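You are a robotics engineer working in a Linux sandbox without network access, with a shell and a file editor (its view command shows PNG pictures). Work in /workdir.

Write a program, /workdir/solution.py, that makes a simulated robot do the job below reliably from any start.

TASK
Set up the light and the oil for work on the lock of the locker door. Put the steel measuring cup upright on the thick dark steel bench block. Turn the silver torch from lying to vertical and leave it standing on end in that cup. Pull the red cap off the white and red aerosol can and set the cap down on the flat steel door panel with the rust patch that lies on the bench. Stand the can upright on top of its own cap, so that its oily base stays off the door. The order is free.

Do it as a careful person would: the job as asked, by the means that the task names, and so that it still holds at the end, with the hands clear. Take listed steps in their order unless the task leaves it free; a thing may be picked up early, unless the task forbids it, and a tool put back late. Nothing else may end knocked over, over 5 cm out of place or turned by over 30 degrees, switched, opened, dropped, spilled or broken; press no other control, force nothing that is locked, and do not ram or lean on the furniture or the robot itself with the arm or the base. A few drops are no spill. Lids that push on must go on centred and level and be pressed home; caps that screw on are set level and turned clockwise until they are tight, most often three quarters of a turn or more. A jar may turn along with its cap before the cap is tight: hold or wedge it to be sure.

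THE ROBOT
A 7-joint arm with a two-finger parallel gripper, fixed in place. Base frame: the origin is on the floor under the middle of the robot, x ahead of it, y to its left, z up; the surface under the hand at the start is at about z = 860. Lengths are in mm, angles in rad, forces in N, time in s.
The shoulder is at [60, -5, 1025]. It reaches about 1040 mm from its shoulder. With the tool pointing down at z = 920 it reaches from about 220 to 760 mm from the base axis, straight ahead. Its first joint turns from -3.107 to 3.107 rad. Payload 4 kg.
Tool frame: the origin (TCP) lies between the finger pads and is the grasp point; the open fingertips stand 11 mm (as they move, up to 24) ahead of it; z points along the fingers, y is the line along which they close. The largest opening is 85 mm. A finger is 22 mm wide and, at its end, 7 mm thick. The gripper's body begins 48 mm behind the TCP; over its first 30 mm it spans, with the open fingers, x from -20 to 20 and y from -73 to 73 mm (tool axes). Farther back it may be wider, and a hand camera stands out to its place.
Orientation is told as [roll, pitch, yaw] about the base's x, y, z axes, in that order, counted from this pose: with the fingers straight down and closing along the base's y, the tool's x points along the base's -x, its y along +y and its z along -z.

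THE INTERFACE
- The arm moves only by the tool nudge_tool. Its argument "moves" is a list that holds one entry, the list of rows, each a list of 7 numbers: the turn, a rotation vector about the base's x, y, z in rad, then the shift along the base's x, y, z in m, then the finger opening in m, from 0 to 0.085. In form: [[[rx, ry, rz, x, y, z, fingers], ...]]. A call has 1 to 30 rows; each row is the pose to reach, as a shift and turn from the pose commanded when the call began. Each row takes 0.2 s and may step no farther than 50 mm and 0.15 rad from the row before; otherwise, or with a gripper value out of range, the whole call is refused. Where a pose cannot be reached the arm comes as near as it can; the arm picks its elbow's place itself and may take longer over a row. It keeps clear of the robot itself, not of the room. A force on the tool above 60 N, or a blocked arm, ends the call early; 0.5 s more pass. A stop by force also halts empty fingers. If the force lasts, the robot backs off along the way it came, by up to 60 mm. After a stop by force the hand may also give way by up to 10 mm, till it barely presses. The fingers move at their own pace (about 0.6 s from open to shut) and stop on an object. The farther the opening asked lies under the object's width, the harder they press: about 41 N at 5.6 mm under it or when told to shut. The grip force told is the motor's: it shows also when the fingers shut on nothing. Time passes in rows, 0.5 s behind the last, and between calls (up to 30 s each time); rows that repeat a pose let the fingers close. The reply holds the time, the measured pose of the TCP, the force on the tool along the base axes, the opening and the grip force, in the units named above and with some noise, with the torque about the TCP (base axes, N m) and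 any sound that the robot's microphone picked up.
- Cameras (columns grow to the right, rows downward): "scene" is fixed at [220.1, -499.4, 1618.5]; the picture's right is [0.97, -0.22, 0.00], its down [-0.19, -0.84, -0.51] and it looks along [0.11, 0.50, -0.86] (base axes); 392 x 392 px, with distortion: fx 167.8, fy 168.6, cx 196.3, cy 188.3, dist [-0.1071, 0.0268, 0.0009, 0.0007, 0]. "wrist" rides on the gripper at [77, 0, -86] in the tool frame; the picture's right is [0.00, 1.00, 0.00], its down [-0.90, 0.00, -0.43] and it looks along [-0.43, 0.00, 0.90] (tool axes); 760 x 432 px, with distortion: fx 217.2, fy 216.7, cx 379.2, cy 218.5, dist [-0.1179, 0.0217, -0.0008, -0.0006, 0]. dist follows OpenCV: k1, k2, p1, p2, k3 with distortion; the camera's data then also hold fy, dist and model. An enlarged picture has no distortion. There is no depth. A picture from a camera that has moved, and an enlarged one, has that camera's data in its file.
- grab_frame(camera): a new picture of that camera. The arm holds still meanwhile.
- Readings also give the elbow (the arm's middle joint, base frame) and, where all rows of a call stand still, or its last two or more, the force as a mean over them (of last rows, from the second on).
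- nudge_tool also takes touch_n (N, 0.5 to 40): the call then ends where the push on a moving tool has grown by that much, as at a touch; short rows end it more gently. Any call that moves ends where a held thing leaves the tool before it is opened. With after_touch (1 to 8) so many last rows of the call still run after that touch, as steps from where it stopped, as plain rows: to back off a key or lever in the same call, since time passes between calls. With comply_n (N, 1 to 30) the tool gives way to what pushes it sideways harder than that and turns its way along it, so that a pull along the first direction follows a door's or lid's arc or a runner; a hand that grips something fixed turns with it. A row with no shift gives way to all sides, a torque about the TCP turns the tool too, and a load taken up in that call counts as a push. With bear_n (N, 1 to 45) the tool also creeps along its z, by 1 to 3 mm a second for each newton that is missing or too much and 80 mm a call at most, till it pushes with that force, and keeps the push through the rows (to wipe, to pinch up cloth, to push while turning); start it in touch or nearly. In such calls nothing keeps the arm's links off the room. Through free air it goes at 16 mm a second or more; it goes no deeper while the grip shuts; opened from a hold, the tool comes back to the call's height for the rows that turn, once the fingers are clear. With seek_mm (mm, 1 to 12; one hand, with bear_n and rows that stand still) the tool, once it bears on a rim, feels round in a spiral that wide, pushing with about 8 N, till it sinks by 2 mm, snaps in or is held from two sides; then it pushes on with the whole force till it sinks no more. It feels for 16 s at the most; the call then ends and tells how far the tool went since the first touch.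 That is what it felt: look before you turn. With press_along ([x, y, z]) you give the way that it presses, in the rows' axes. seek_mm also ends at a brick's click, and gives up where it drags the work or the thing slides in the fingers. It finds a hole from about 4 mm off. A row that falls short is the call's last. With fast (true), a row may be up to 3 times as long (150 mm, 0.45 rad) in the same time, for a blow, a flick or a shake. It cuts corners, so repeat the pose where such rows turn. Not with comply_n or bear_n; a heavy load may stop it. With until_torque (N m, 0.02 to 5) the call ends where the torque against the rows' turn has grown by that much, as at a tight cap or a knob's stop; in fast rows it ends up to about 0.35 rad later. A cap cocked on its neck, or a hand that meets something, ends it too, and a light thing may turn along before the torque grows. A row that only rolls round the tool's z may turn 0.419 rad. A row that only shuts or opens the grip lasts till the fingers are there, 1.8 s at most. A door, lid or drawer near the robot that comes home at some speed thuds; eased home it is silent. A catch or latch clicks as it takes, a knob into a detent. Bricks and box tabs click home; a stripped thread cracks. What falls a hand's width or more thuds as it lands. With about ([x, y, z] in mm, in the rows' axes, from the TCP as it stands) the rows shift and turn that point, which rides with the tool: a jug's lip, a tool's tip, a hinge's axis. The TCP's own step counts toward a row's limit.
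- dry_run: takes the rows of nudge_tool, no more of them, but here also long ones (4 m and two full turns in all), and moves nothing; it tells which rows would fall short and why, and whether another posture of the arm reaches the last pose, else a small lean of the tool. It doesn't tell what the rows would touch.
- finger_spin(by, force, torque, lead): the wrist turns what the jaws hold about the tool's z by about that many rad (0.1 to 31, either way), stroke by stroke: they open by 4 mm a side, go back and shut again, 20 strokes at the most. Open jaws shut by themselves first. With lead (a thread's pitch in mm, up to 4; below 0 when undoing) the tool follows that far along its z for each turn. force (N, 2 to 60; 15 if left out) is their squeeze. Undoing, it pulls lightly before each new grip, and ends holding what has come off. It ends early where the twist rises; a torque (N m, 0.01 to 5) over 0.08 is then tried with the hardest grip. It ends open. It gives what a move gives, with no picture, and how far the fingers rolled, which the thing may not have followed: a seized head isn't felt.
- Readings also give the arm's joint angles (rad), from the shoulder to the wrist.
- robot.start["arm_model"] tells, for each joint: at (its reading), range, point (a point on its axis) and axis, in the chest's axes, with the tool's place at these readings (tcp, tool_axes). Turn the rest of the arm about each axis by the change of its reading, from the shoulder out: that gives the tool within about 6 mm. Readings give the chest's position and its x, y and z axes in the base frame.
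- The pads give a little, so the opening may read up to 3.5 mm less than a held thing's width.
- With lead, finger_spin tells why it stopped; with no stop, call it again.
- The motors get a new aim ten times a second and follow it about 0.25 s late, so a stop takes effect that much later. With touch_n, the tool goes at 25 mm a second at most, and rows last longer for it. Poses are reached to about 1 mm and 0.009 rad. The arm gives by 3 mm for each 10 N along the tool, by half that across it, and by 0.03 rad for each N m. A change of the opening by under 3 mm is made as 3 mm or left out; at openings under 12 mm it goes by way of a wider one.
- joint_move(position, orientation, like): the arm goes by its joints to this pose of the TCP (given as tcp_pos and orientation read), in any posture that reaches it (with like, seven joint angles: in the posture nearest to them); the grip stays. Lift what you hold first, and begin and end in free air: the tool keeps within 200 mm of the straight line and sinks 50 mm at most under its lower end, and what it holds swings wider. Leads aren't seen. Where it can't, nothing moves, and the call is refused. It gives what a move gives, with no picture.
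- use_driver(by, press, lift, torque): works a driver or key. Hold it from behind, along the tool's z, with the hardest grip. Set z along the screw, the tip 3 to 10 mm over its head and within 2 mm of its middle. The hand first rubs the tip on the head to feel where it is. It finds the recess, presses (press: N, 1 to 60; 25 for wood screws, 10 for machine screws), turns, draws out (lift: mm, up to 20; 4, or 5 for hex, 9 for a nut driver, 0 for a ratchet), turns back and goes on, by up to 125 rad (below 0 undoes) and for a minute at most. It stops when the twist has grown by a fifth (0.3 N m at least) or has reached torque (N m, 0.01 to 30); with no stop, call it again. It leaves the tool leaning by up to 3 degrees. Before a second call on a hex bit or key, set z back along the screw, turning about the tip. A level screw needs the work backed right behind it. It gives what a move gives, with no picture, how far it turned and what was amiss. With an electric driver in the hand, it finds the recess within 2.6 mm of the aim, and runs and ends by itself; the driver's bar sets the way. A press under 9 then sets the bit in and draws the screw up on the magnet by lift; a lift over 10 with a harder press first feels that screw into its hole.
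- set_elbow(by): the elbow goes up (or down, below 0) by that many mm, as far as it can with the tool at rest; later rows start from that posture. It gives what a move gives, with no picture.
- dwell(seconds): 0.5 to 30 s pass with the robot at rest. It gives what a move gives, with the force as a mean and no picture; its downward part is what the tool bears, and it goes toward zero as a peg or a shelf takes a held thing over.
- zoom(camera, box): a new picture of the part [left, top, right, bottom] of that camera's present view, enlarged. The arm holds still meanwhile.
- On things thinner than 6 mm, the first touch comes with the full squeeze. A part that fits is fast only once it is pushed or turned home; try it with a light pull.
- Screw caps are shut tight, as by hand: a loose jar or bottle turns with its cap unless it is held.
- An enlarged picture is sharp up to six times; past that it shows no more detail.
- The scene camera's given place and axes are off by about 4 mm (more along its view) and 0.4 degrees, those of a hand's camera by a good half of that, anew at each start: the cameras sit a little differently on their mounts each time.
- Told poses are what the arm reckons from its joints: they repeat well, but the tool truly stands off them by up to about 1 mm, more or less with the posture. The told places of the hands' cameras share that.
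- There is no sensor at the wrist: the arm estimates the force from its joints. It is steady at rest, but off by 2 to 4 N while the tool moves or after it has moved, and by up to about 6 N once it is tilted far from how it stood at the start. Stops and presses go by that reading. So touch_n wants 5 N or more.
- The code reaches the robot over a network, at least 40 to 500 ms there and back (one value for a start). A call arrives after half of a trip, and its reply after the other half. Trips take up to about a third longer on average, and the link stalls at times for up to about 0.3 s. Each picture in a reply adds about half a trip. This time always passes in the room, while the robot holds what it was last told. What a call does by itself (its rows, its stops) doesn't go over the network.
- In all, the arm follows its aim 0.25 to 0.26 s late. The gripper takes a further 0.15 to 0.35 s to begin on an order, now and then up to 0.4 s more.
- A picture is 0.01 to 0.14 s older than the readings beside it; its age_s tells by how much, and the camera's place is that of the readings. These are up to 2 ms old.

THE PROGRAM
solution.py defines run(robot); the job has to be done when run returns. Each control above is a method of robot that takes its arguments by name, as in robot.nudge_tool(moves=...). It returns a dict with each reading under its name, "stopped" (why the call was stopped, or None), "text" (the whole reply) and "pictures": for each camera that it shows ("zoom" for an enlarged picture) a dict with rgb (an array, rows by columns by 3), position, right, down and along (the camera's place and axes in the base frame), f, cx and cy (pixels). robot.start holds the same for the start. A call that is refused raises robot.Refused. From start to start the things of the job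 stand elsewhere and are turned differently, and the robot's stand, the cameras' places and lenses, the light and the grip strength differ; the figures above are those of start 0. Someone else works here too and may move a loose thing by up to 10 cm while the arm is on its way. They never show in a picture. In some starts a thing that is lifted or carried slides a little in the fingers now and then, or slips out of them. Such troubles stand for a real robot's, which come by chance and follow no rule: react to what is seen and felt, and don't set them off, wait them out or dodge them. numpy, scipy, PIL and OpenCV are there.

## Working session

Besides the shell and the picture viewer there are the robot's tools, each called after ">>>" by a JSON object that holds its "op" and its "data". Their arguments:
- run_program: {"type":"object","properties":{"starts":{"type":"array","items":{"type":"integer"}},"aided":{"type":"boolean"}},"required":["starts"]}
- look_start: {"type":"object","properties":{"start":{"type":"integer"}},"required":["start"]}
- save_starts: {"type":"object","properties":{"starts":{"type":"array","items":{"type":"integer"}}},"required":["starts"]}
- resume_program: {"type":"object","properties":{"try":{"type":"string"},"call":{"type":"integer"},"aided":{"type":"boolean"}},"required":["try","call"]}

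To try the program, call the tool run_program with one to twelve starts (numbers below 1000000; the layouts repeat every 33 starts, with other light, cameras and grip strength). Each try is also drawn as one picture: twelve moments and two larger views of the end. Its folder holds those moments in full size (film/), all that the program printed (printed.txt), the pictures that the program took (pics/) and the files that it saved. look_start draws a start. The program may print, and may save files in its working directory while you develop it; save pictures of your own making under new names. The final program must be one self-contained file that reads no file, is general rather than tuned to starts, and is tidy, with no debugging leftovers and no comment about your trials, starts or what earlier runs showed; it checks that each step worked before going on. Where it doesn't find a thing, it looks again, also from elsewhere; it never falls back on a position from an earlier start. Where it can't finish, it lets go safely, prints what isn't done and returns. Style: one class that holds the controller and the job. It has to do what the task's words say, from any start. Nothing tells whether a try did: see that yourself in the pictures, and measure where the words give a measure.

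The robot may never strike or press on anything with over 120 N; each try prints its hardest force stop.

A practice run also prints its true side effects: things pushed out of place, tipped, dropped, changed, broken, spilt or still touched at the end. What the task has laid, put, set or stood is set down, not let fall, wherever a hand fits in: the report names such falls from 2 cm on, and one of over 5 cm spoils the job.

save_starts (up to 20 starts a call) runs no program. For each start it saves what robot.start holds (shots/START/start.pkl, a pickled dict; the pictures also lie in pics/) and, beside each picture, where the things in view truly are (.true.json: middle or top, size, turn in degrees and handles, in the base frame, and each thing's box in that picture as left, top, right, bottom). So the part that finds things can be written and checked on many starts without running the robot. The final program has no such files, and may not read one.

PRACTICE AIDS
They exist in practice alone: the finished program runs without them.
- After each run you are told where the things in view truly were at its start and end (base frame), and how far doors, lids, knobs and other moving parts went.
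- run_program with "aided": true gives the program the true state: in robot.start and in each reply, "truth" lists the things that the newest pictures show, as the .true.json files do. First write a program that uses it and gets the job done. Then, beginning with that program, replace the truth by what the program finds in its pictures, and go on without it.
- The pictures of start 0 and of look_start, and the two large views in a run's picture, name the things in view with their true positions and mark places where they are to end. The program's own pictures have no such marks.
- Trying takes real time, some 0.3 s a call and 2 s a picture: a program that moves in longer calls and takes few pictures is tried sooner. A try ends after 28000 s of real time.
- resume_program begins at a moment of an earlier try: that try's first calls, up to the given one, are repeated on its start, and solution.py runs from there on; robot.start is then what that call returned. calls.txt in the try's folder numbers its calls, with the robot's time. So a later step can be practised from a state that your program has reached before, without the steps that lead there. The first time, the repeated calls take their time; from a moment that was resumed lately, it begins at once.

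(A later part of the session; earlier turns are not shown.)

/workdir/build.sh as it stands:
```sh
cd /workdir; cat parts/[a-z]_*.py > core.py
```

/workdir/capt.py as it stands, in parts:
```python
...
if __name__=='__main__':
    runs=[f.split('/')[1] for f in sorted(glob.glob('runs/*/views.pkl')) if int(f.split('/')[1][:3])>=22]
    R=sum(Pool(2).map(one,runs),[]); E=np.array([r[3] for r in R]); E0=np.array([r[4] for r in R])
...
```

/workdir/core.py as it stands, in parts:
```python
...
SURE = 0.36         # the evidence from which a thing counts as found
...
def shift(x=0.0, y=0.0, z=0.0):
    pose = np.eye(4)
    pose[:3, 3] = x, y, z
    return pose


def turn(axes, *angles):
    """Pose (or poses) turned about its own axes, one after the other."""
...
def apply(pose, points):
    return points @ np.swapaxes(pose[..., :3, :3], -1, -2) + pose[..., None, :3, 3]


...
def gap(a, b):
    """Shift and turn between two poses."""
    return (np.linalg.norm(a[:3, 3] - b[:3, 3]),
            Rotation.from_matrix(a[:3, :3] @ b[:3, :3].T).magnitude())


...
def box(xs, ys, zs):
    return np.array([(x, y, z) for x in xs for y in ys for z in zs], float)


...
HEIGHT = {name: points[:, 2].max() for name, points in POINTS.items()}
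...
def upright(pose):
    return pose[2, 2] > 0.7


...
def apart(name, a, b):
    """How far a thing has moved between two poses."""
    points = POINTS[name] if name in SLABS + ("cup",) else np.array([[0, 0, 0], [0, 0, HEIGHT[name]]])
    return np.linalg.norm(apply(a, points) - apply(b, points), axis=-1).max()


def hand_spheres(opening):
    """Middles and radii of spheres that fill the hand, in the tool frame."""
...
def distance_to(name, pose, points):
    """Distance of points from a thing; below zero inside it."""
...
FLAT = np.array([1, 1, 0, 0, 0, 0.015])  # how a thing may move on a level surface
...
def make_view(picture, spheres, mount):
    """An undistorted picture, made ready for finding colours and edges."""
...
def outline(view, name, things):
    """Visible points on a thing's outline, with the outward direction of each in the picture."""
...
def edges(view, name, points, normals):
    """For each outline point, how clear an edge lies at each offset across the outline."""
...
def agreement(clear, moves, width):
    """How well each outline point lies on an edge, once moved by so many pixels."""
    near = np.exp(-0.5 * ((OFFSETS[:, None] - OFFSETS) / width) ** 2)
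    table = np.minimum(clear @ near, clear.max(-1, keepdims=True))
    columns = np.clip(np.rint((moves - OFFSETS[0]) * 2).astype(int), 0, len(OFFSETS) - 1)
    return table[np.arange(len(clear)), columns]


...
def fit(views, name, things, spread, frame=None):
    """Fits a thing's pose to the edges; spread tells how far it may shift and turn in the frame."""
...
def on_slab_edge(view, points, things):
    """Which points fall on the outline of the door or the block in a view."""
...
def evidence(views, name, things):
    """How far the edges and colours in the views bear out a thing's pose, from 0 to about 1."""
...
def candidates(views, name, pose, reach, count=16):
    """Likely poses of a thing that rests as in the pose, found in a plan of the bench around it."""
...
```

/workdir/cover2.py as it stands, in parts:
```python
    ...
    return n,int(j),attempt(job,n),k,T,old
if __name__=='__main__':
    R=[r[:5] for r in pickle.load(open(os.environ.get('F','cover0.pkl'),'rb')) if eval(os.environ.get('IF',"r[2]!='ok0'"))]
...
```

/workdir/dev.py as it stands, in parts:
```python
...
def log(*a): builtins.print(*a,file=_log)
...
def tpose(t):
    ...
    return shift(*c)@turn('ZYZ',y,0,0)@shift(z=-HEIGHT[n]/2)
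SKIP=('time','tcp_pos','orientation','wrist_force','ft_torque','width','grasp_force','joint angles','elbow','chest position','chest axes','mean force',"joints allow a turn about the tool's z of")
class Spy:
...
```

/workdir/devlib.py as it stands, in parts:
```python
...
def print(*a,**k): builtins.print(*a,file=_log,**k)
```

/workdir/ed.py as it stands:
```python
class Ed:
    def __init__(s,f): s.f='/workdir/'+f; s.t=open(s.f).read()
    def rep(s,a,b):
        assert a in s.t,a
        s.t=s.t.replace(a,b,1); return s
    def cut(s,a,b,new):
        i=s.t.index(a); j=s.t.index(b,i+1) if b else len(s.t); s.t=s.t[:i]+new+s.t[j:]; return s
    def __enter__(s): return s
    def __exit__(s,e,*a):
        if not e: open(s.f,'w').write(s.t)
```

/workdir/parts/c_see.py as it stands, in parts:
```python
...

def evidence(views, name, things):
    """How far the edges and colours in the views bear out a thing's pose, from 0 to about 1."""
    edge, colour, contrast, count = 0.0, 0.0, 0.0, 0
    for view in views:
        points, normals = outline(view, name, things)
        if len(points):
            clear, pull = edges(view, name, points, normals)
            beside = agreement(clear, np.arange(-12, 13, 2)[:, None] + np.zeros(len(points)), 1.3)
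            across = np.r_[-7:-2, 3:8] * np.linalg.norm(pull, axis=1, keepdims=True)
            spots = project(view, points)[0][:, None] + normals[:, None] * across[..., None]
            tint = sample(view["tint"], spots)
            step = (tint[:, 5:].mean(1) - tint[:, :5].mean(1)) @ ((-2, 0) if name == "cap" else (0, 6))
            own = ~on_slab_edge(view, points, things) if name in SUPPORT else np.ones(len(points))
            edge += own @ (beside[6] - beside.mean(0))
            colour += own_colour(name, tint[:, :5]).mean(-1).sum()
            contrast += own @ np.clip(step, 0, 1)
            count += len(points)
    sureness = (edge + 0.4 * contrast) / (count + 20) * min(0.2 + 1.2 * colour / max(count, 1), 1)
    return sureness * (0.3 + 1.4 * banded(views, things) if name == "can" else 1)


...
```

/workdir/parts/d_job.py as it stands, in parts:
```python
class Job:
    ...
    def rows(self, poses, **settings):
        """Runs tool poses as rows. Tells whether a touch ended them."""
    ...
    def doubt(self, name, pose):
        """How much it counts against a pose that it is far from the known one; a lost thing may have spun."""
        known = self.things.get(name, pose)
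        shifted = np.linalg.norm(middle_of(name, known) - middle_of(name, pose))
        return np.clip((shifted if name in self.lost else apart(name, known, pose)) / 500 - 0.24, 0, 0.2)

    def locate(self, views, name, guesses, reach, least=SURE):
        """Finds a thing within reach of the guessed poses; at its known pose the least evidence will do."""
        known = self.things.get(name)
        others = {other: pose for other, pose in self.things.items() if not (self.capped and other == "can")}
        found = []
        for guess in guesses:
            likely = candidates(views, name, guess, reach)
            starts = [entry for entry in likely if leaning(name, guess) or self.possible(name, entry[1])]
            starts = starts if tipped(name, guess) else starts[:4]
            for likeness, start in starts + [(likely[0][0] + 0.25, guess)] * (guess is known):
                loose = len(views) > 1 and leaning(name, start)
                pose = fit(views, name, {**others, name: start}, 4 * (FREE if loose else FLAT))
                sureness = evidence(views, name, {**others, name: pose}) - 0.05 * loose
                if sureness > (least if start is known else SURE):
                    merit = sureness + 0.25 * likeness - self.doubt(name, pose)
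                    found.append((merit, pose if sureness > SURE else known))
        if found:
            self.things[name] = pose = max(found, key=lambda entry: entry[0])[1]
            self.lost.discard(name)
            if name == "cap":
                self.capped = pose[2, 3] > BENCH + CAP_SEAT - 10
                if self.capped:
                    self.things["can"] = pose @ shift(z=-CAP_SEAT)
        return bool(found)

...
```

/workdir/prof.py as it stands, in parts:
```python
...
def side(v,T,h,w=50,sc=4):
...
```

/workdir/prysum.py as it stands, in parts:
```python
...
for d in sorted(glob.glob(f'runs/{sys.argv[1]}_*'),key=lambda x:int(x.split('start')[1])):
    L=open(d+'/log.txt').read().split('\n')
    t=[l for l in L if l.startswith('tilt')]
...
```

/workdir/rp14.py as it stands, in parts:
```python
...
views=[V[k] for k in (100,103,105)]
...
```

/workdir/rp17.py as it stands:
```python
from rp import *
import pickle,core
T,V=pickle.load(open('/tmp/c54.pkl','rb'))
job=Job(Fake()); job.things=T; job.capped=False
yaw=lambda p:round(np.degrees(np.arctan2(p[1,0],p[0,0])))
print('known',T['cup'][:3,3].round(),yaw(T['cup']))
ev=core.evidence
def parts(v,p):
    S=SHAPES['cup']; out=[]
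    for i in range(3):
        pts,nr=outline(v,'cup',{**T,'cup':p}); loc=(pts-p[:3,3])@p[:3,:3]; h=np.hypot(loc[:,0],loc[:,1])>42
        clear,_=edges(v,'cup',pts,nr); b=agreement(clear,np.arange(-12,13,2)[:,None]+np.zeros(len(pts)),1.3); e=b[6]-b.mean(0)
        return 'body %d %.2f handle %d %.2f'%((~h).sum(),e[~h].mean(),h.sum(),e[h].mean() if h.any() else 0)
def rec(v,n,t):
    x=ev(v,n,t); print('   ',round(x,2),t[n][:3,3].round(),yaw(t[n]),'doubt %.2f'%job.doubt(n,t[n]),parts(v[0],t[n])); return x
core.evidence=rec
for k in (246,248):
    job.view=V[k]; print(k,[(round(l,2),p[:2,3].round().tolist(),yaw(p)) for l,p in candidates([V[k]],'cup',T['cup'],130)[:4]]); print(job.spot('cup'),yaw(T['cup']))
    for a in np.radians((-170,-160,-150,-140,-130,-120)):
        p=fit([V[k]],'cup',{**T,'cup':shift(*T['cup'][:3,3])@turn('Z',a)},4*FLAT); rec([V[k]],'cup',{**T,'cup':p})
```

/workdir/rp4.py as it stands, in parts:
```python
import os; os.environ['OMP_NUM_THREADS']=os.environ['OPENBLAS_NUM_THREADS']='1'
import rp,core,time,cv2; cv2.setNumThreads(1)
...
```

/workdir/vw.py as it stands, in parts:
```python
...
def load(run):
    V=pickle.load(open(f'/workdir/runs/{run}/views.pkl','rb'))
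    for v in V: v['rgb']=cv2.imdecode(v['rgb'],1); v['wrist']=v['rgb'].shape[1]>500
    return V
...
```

```bash
cd /workdir && grep -h -o "MOVED cup \[[^]]*\] dy[-0-9]* t[0-9]*" runs/0[2-5]*/log.txt | awk '{gsub(/[\[\],]/," "); if (sqrt($3*$3+$4*$4)>25) print}' | sort | uniq | head -50 | tr '\n' ';'; echo; ls runs/*/views.pkl | wc -l; cat > spin.py <<'E'
# single looks at the upright cup: scores of the true pose, of its rivals, and of a wrongly known turn
import os; os.environ['OMP_NUM_THREADS']=os.environ['OPENBLAS_NUM_THREADS']='1'
import glob,pickle,cv2,sys; cv2.setNumThreads(1)
from dev import *
from multiprocessing import Pool
def handle(v,T):
    p=T['cup']; pts,nr=outline(v,'cup',T); h=np.linalg.norm(((pts-p[:3,3])@p[:3,:3])[:,:2],axis=1)>42
    h&=~on_slab_edge(v,pts,T) if len(pts) else h
    if not h.any(): return 0,0
    clear,_=edges(v,'cup',pts[h],nr[h]); b=agreement(clear,np.arange(-12,13,2)[:,None]+np.zeros(h.sum()),1.3)
    return (b[6]-b.mean(0)).sum(),h.sum()
def one(d):
    out=[]; rng=np.random.default_rng(len(d)); L=open(d+'/log.txt').read().split('\n'); calls={}
    for l in L:
        if l[:1].isdigit(): c=int(l.split()[0])
        if l.startswith('  SEE') and ' cup ' in l and 'search' not in l and 'survey' not in l: calls[c]=l.split()[1]
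    for p in pickle.load(open(d+'/views.pkl','rb')):
        t=p['truth'].get('cup')
        if p['call'] not in calls or not t or t['tilt']>3: continue
        p['rgb']=cv2.imdecode(p['rgb'],1); r=p['reading']; tool=shift(*r['tcp_pos'])@turn('ZYX',*r['orientation'][::-1])@np.diag([-1.,1,-1,1])
        T=dict(p['things']); m,rad=hand_spheres(r['width']); m=apply(tool,m)
        if p['held']:
            ax=box((0,),(0,),np.arange(8,HEIGHT[p['held']],8)); m=np.vstack([m,apply(T[p['held']],ax)]); rad=np.r_[rad,-distance_to(p['held'],np.eye(4),ax)]
        v=make_view(p,(m,rad),p['mount']); G=tpose(t); rows=[]
        C=candidates([v],'cup',G,130)[:4]
        for kind,like,s in [('c',l,s) for l,s in C]+[('k',C[0][0]+.25,G)]+[('w',C[0][0]+.25,G@turn('Z',a)) for a in (rng.choice([-1,1])*rng.uniform(.5,1.3),rng.choice([-1,1])*rng.uniform(2,3.1))]:
            f=fit([v],'cup',{**T,'cup':s},4*FLAT); rows.append((kind,like,evidence([v],'cup',{**T,'cup':f}),*handle(v,{**T,'cup':f}),f,s))
        out.append((d,p['call'],calls[p['call']],G,rows))
    return out
if __name__=='__main__':
    D=[f[:-10] for f in sorted(glob.glob('runs/*/views.pkl')) if f[5:8] in sys.argv[1].split(',')]
    R=sum(Pool(2).map(one,D,1),[]); pickle.dump(R,open('/tmp/spin%s.pkl'%sys.argv[1][:3],'wb')); print(len(D),len(R))
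E
ls runs/*/views.pkl | cut -c6-8 | uniq -c | tr '\n' ' '; time timeout 560 python3 spin.py 030,031,032,033
```

```text
MOVED cup  -2  56  0  dy-6 t0;MOVED cup  -28  17  0  dy-22 t0;MOVED cup  -4  29  0  dy-2 t0;MOVED cup  -51  -2  0  dy-2 t0;MOVED cup  -56  3  0  dy-3 t0;MOVED cup  -59  23  0  dy5 t0;MOVED cup  -6  -55  0  dy-1 t0;MOVED cup  -8  69  0  dy-3 t0;MOVED cup  10  -33  0  dy0 t0;MOVED cup  13  27  0  dy-4 t0;MOVED cup  14  -22  0  dy2 t0;MOVED cup  140  -70  -101  dy83 t13;MOVED cup  15  -22  0  dy1 t0;MOVED cup  19  -54  0  dy-4 t0;MOVED cup  29  63  0  dy-10 t0;MOVED cup  58  24  0  dy0 t0;MOVED cup  6  -63  0  dy-2 t0;MOVED cup  67  -74  0  dy4 t0;
101
      2 014       2 015       2 016       8 017       2 018       2 019       1 020       4 021       7 022       6 023       1 024       1 025       8 026       1 028      10 031       4 033       1 035       6 036       6 037       5 038       4 039       1 040       1 041       5 044       3 046       6 047       1 049       1 050 14 99
real	1m5.512s
user	2m5.140s
sys	0m0.508s
```

```bash
cd /workdir && time timeout 570 python3 spin.py 026,028,035,036,037,038,039,040,041,044,046,047,049,050
cat > spin2.py <<'E'
import pickle,glob
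from core import *
R=sum((pickle.load(open(f,'rb')) for f in glob.glob('/tmp/spin0*.pkl')),[])
def merit(row,known,rule):
    kind,like,ev,hs,hn,f,s=row; a=apart('cup',known,f); sh=np.linalg.norm((known-f)[:3,3])
    return rule(ev+.25*like,np.clip(a/500-.24,0,.2),np.clip(sh/500-.24,0,.2),hs,hn)
RULES={'now':lambda m,a,s,hs,hn:m-a,'shift':lambda m,a,s,hs,hn:m-s,'cap.08':lambda m,a,s,hs,hn:m-max(s,min(a,.08)),'cap.04':lambda m,a,s,hs,hn:m-max(s,min(a,.04)),
 'h.5':lambda m,a,s,hs,hn:m-a+.5*hs/(hn+20),'h1':lambda m,a,s,hs,hn:m-a+hs/(hn+20),'h1s':lambda m,a,s,hs,hn:m-s+hs/(hn+20),'h1p':lambda m,a,s,hs,hn:m-s+(hs+3)/(hn+20)}
for group,test in (('approach',lambda r:'approach' in r[2]),('other',lambda r:'approach' not in r[2])):
  for n,rule in RULES.items():
    keep=[];fix=[]
    for r in filter(test,R):
        d,c,who,G,rows=r; C=[x for x in rows if x[0]=='c' and x[2]>SURE]; ok=lambda x:apart('cup',G,x[5])<25
        for x in rows[4:]:
            A=C+[x]; m=[merit(y,x[6],rule) for y in A]
            mg=max([v for v,y in zip(m,A) if ok(y)]+[0])-max([v for v,y in zip(m,A) if not ok(y)]+[0])
            (keep if x[0]=='k' else fix).append(mg)
    print(group,n,len(keep),'true known: lowest margins',np.sort(keep)[:6].round(2),'| wrong known put right %.2f'%np.mean(np.array(fix)>0))
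E
python3 spin2.py
```

```text
49 418
approach now 269 true known: lowest margins [-0.32  0.03  0.06  0.06  0.14  0.14] | wrong known put right 0.52
approach shift 269 true known: lowest margins [-0.32  0.03  0.04  0.06  0.06  0.07] | wrong known put right 0.89
approach cap.08 269 true known: lowest margins [-0.32  0.03  0.06  0.06  0.12  0.14] | wrong known put right 0.75
approach cap.04 269 true known: lowest margins [-0.32  0.03  0.06  0.06  0.08  0.11] | wrong known put right 0.81
approach h.5 269 true known: lowest margins [-0.38  0.05  0.09  0.12  0.21  0.21] | wrong known put right 0.87
approach h1 269 true known: lowest margins [-0.44  0.08  0.12  0.18  0.28  0.28] | wrong known put right 0.96
approach h1s 269 true known: lowest margins [-0.44  0.08  0.12  0.18  0.23  0.24] | wrong known put right 0.96
approach h1p 269 true known: lowest margins [-0.44  0.06  0.1   0.15  0.16  0.2 ] | wrong known put right 0.96
other now 248 true known: lowest margins [-0.27 -0.12  0.04  0.04  0.05  0.06] | wrong known put right 0.24
other shift 248 true known: lowest margins [-0.3  -0.24  0.01  0.01  0.02  0.02] | wrong known put right 0.51
other cap.08 248 true known: lowest margins [-0.27 -0.2   0.04  0.04  0.05  0.06] | wrong known put right 0.40
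other cap.04 248 true known: lowest margins [-0.27 -0.24  0.04  0.04  0.05  0.05] | wrong known put right 0.45
other h.5 248 true known: lowest margins [-0.32 -0.29  0.03  0.11  0.11  0.12] | wrong known put right 0.49
other h1 248 true known: lowest margins [-0.51 -0.31  0.02  0.16  0.16  0.16] | wrong known put right 0.56
other h1s 248 true known: lowest margins [-0.63 -0.34  0.02  0.08  0.12  0.13] | wrong known put right 0.58
other h1p 248 true known: lowest margins [-0.54 -0.27  0.    0.03  0.05  0.06] | wrong known put right 0.58
real	4m40.544s
user	9m2.087s
sys	0m1.196s
```

```bash
cd /workdir && python3 - <<'E'
from ed import Ed
with Ed('parts/c_see.py') as e:
    e.rep('''def evidence(views, name, things):''','''def sharpness(clear):
    """How much better each outline point lies on an edge than it would a little to the side."""
    beside = agreement(clear, np.arange(-12, 13, 2)[:, None] + np.zeros(len(clear)), 1.3)
    return beside[6] - beside.mean(0)


def handle_shown(view, things):
    """How clearly the cup's handle shows where its pose puts it; the rest of it tells nothing of its turn."""
    points, normals = outline(view, "cup", things)
    handle = (apply(np.linalg.inv(things["cup"]), points)[:, 0] > 42) & ~on_slab_edge(view, points, things)
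    if not handle.any():
        return 0.0
    return sharpness(edges(view, "cup", points[handle], normals[handle])[0]).sum() / (handle.sum() + 20)


def evidence(views, name, things):''')
    e.rep('''            beside = agreement(clear, np.arange(-12, 13, 2)[:, None] + np.zeros(len(points)), 1.3)
''','')
    e.rep("edge += own @ (beside[6] - beside.mean(0))","edge += own @ sharpness(clear)")
with Ed('parts/d_job.py') as e:
    e.rep('''                    merit = sureness + 0.25 * likeness - self.doubt(name, pose)
''','''                    merit = sureness + 0.25 * likeness - self.doubt(name, pose)
                    if name == "cup" and upright(pose) and len(views) == 1:
                        merit += handle_shown(views[0], {**others, name: pose})
''')
E
sh build.sh; python3 - <<'E'
import sys; sys.path.insert(0,'/workdir')
import io,contextlib
with contextlib.redirect_stdout(io.StringIO()): from spin2 import *
for d,c,who,G,rows in R:
    A=[x for x in rows if x[0]=='c' and x[2]>SURE]+[rows[4]]; m=[merit(y,G,RULES['h1']) for y in A]; ok=lambda x:apart('cup',G,x[5])<25
    mg=max([v for v,y in zip(m,A) if ok(y)]+[0])-max([v for v,y in zip(m,A) if not ok(y)]+[0])
    if mg<0.1: print(d,c,who,round(mg,2),[(y[0],round(float(y[2]),2),round(float(y[3]/(y[4]+20)),2),int(y[4]),(np.linalg.inv(G)@y[5])[:2,3].round().tolist(),round(np.degrees(gap(G,y[5])[1]))) for y in A])
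E
python3 rp17.py | grep -v "^   "; python3 rp14.py && python3 rp15.py >/dev/null
```

```text
runs/026_start1 77 take.approach -0.44 [('c', 0.48, 0.04, 61, [13.0, 15.0], 156), ('c', 0.4, 0.04, 84, [14.0, 16.0], 94), ('c', 0.55, 0.13, 26, [14.0, 16.0], 5), ('k', 0.15, 0.01, 25, [-6.0, 2.0], 1)]
runs/026_start6 117 put 0.02 [('c', 0.4, 0.17, 87, [-0.0, -3.0], 13), ('k', 0.38, 0.16, 86, [-1.0, -3.0], 2)]
runs/044_start2016 68 take.approach 0.08 [('c', 0.58, 0.19, 44, [2.0, 1.0], 36), ('c', 0.45, 0.02, 60, [2.0, 0.0], 96), ('k', 0.55, 0.24, 84, [2.0, 0.0], 1)]
runs/046_start2032 159 put.carry -0.31 [('c', 0.42, 0.05, 32, [112.0, 4.0], 37), ('k', 0.03, 0.02, 4, [-8.0, 5.0], 8)]
runs/046_start2032 185 put.carry -0.51 [('c', 0.37, 0.4, 49, [141.0, -8.0], 96), ('k', 0.02, 0.02, 3, [-8.0, 5.0], 7)]
known [ 444. -236.  860.] 7
246 [(np.float32(0.72), [456.0, -239.0], -143), (np.float32(0.65), [456.0, -242.0], 67), (np.float32(0.59), [456.0, -242.0], -45), (np.float32(0.27), [351.0, -194.0], 142)]
235.31359576507361 -144
248 [(np.float32(0.61), [457.0, -240.0], -144), (np.float32(0.55), [457.0, -240.0], 66), (np.float32(0.47), [457.0, -240.0], -47), (np.float32(0.3), [385.0, -327.0], 171)]
1.3143861390163725 -145Traceback (most recent call last):
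  File "/workdir/rp14.py", line 5, in <module>
    V=views_of('043_start2014'); job,views=surveyed(V); T=job.things
  File "/workdir/rp.py", line 8, in views_of
    d='runs/%s/pics/'%run; w0=pic(d+'000_wrist.png'); out={}
                              ~~~^^^^^^^^^^^^^^^^^^^
  File "/workdir/rp.py", line 6, in pic
    j=json.load(open(f[:-4]+'.json')); j['rgb']=np.array(Image.open(f).convert('RGB')); return j
                ~~~~^^^^^^^^^^^^^^^^
FileNotFoundError: [Errno 2] No such file or directory: 'runs/043_start2014/pics/000_wrist.json'
```

View /tmp/c14.png

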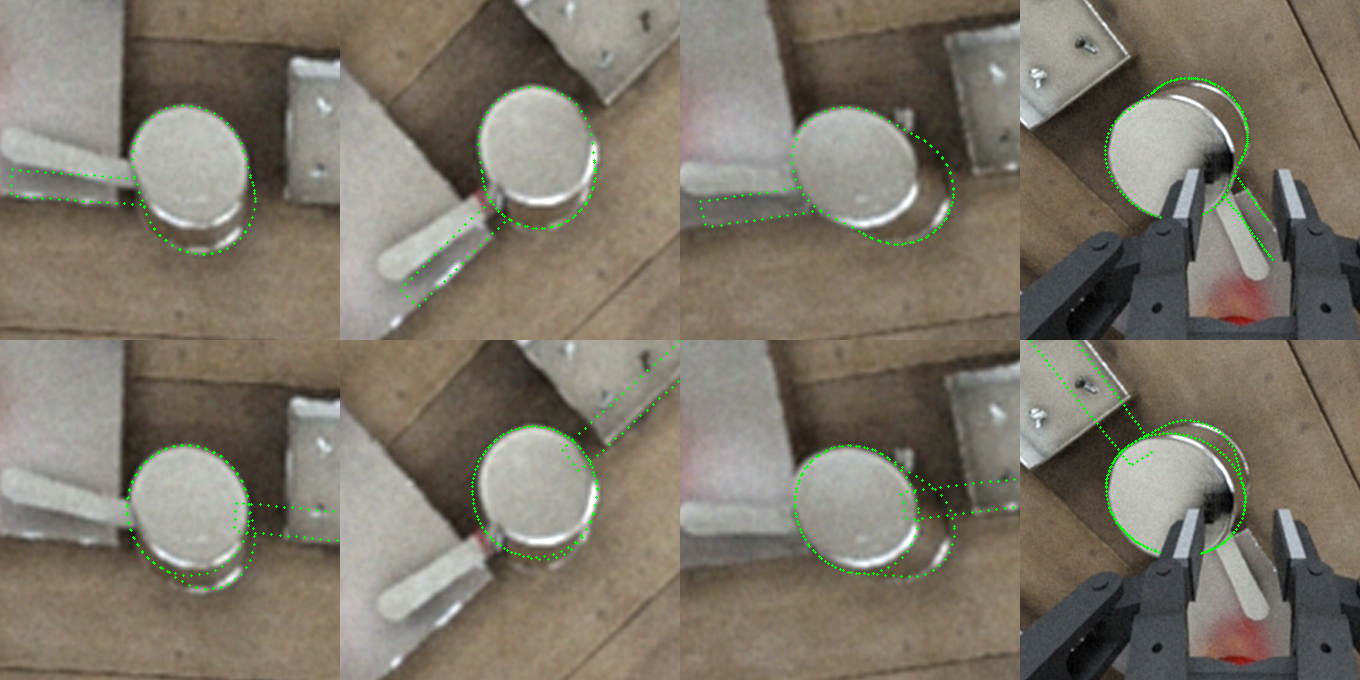

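```bash
cd /workdir && awk 'length>112' core.py; python3 - <<'E'
import sys; sys.path.insert(0,'/workdir')
import pickle
from core import *
T,V=pickle.load(open('/tmp/c54.pkl','rb'))
# a cup wholly out of view must not raise
print(handle_shown(V[246],{**T,'cup':shift(3000,3000,2000)}), handle_shown(V[246],{**T,'cup':shift(457,-240,860)@turn('Z',-2.51)}))
E
cp core.py core_052.py && cp core.py solution.py; df -h /workdir | tail -1
```

```text
0.0 0.3366520243212828
/dev/vda        252G  4.8G   77G   6% /
```

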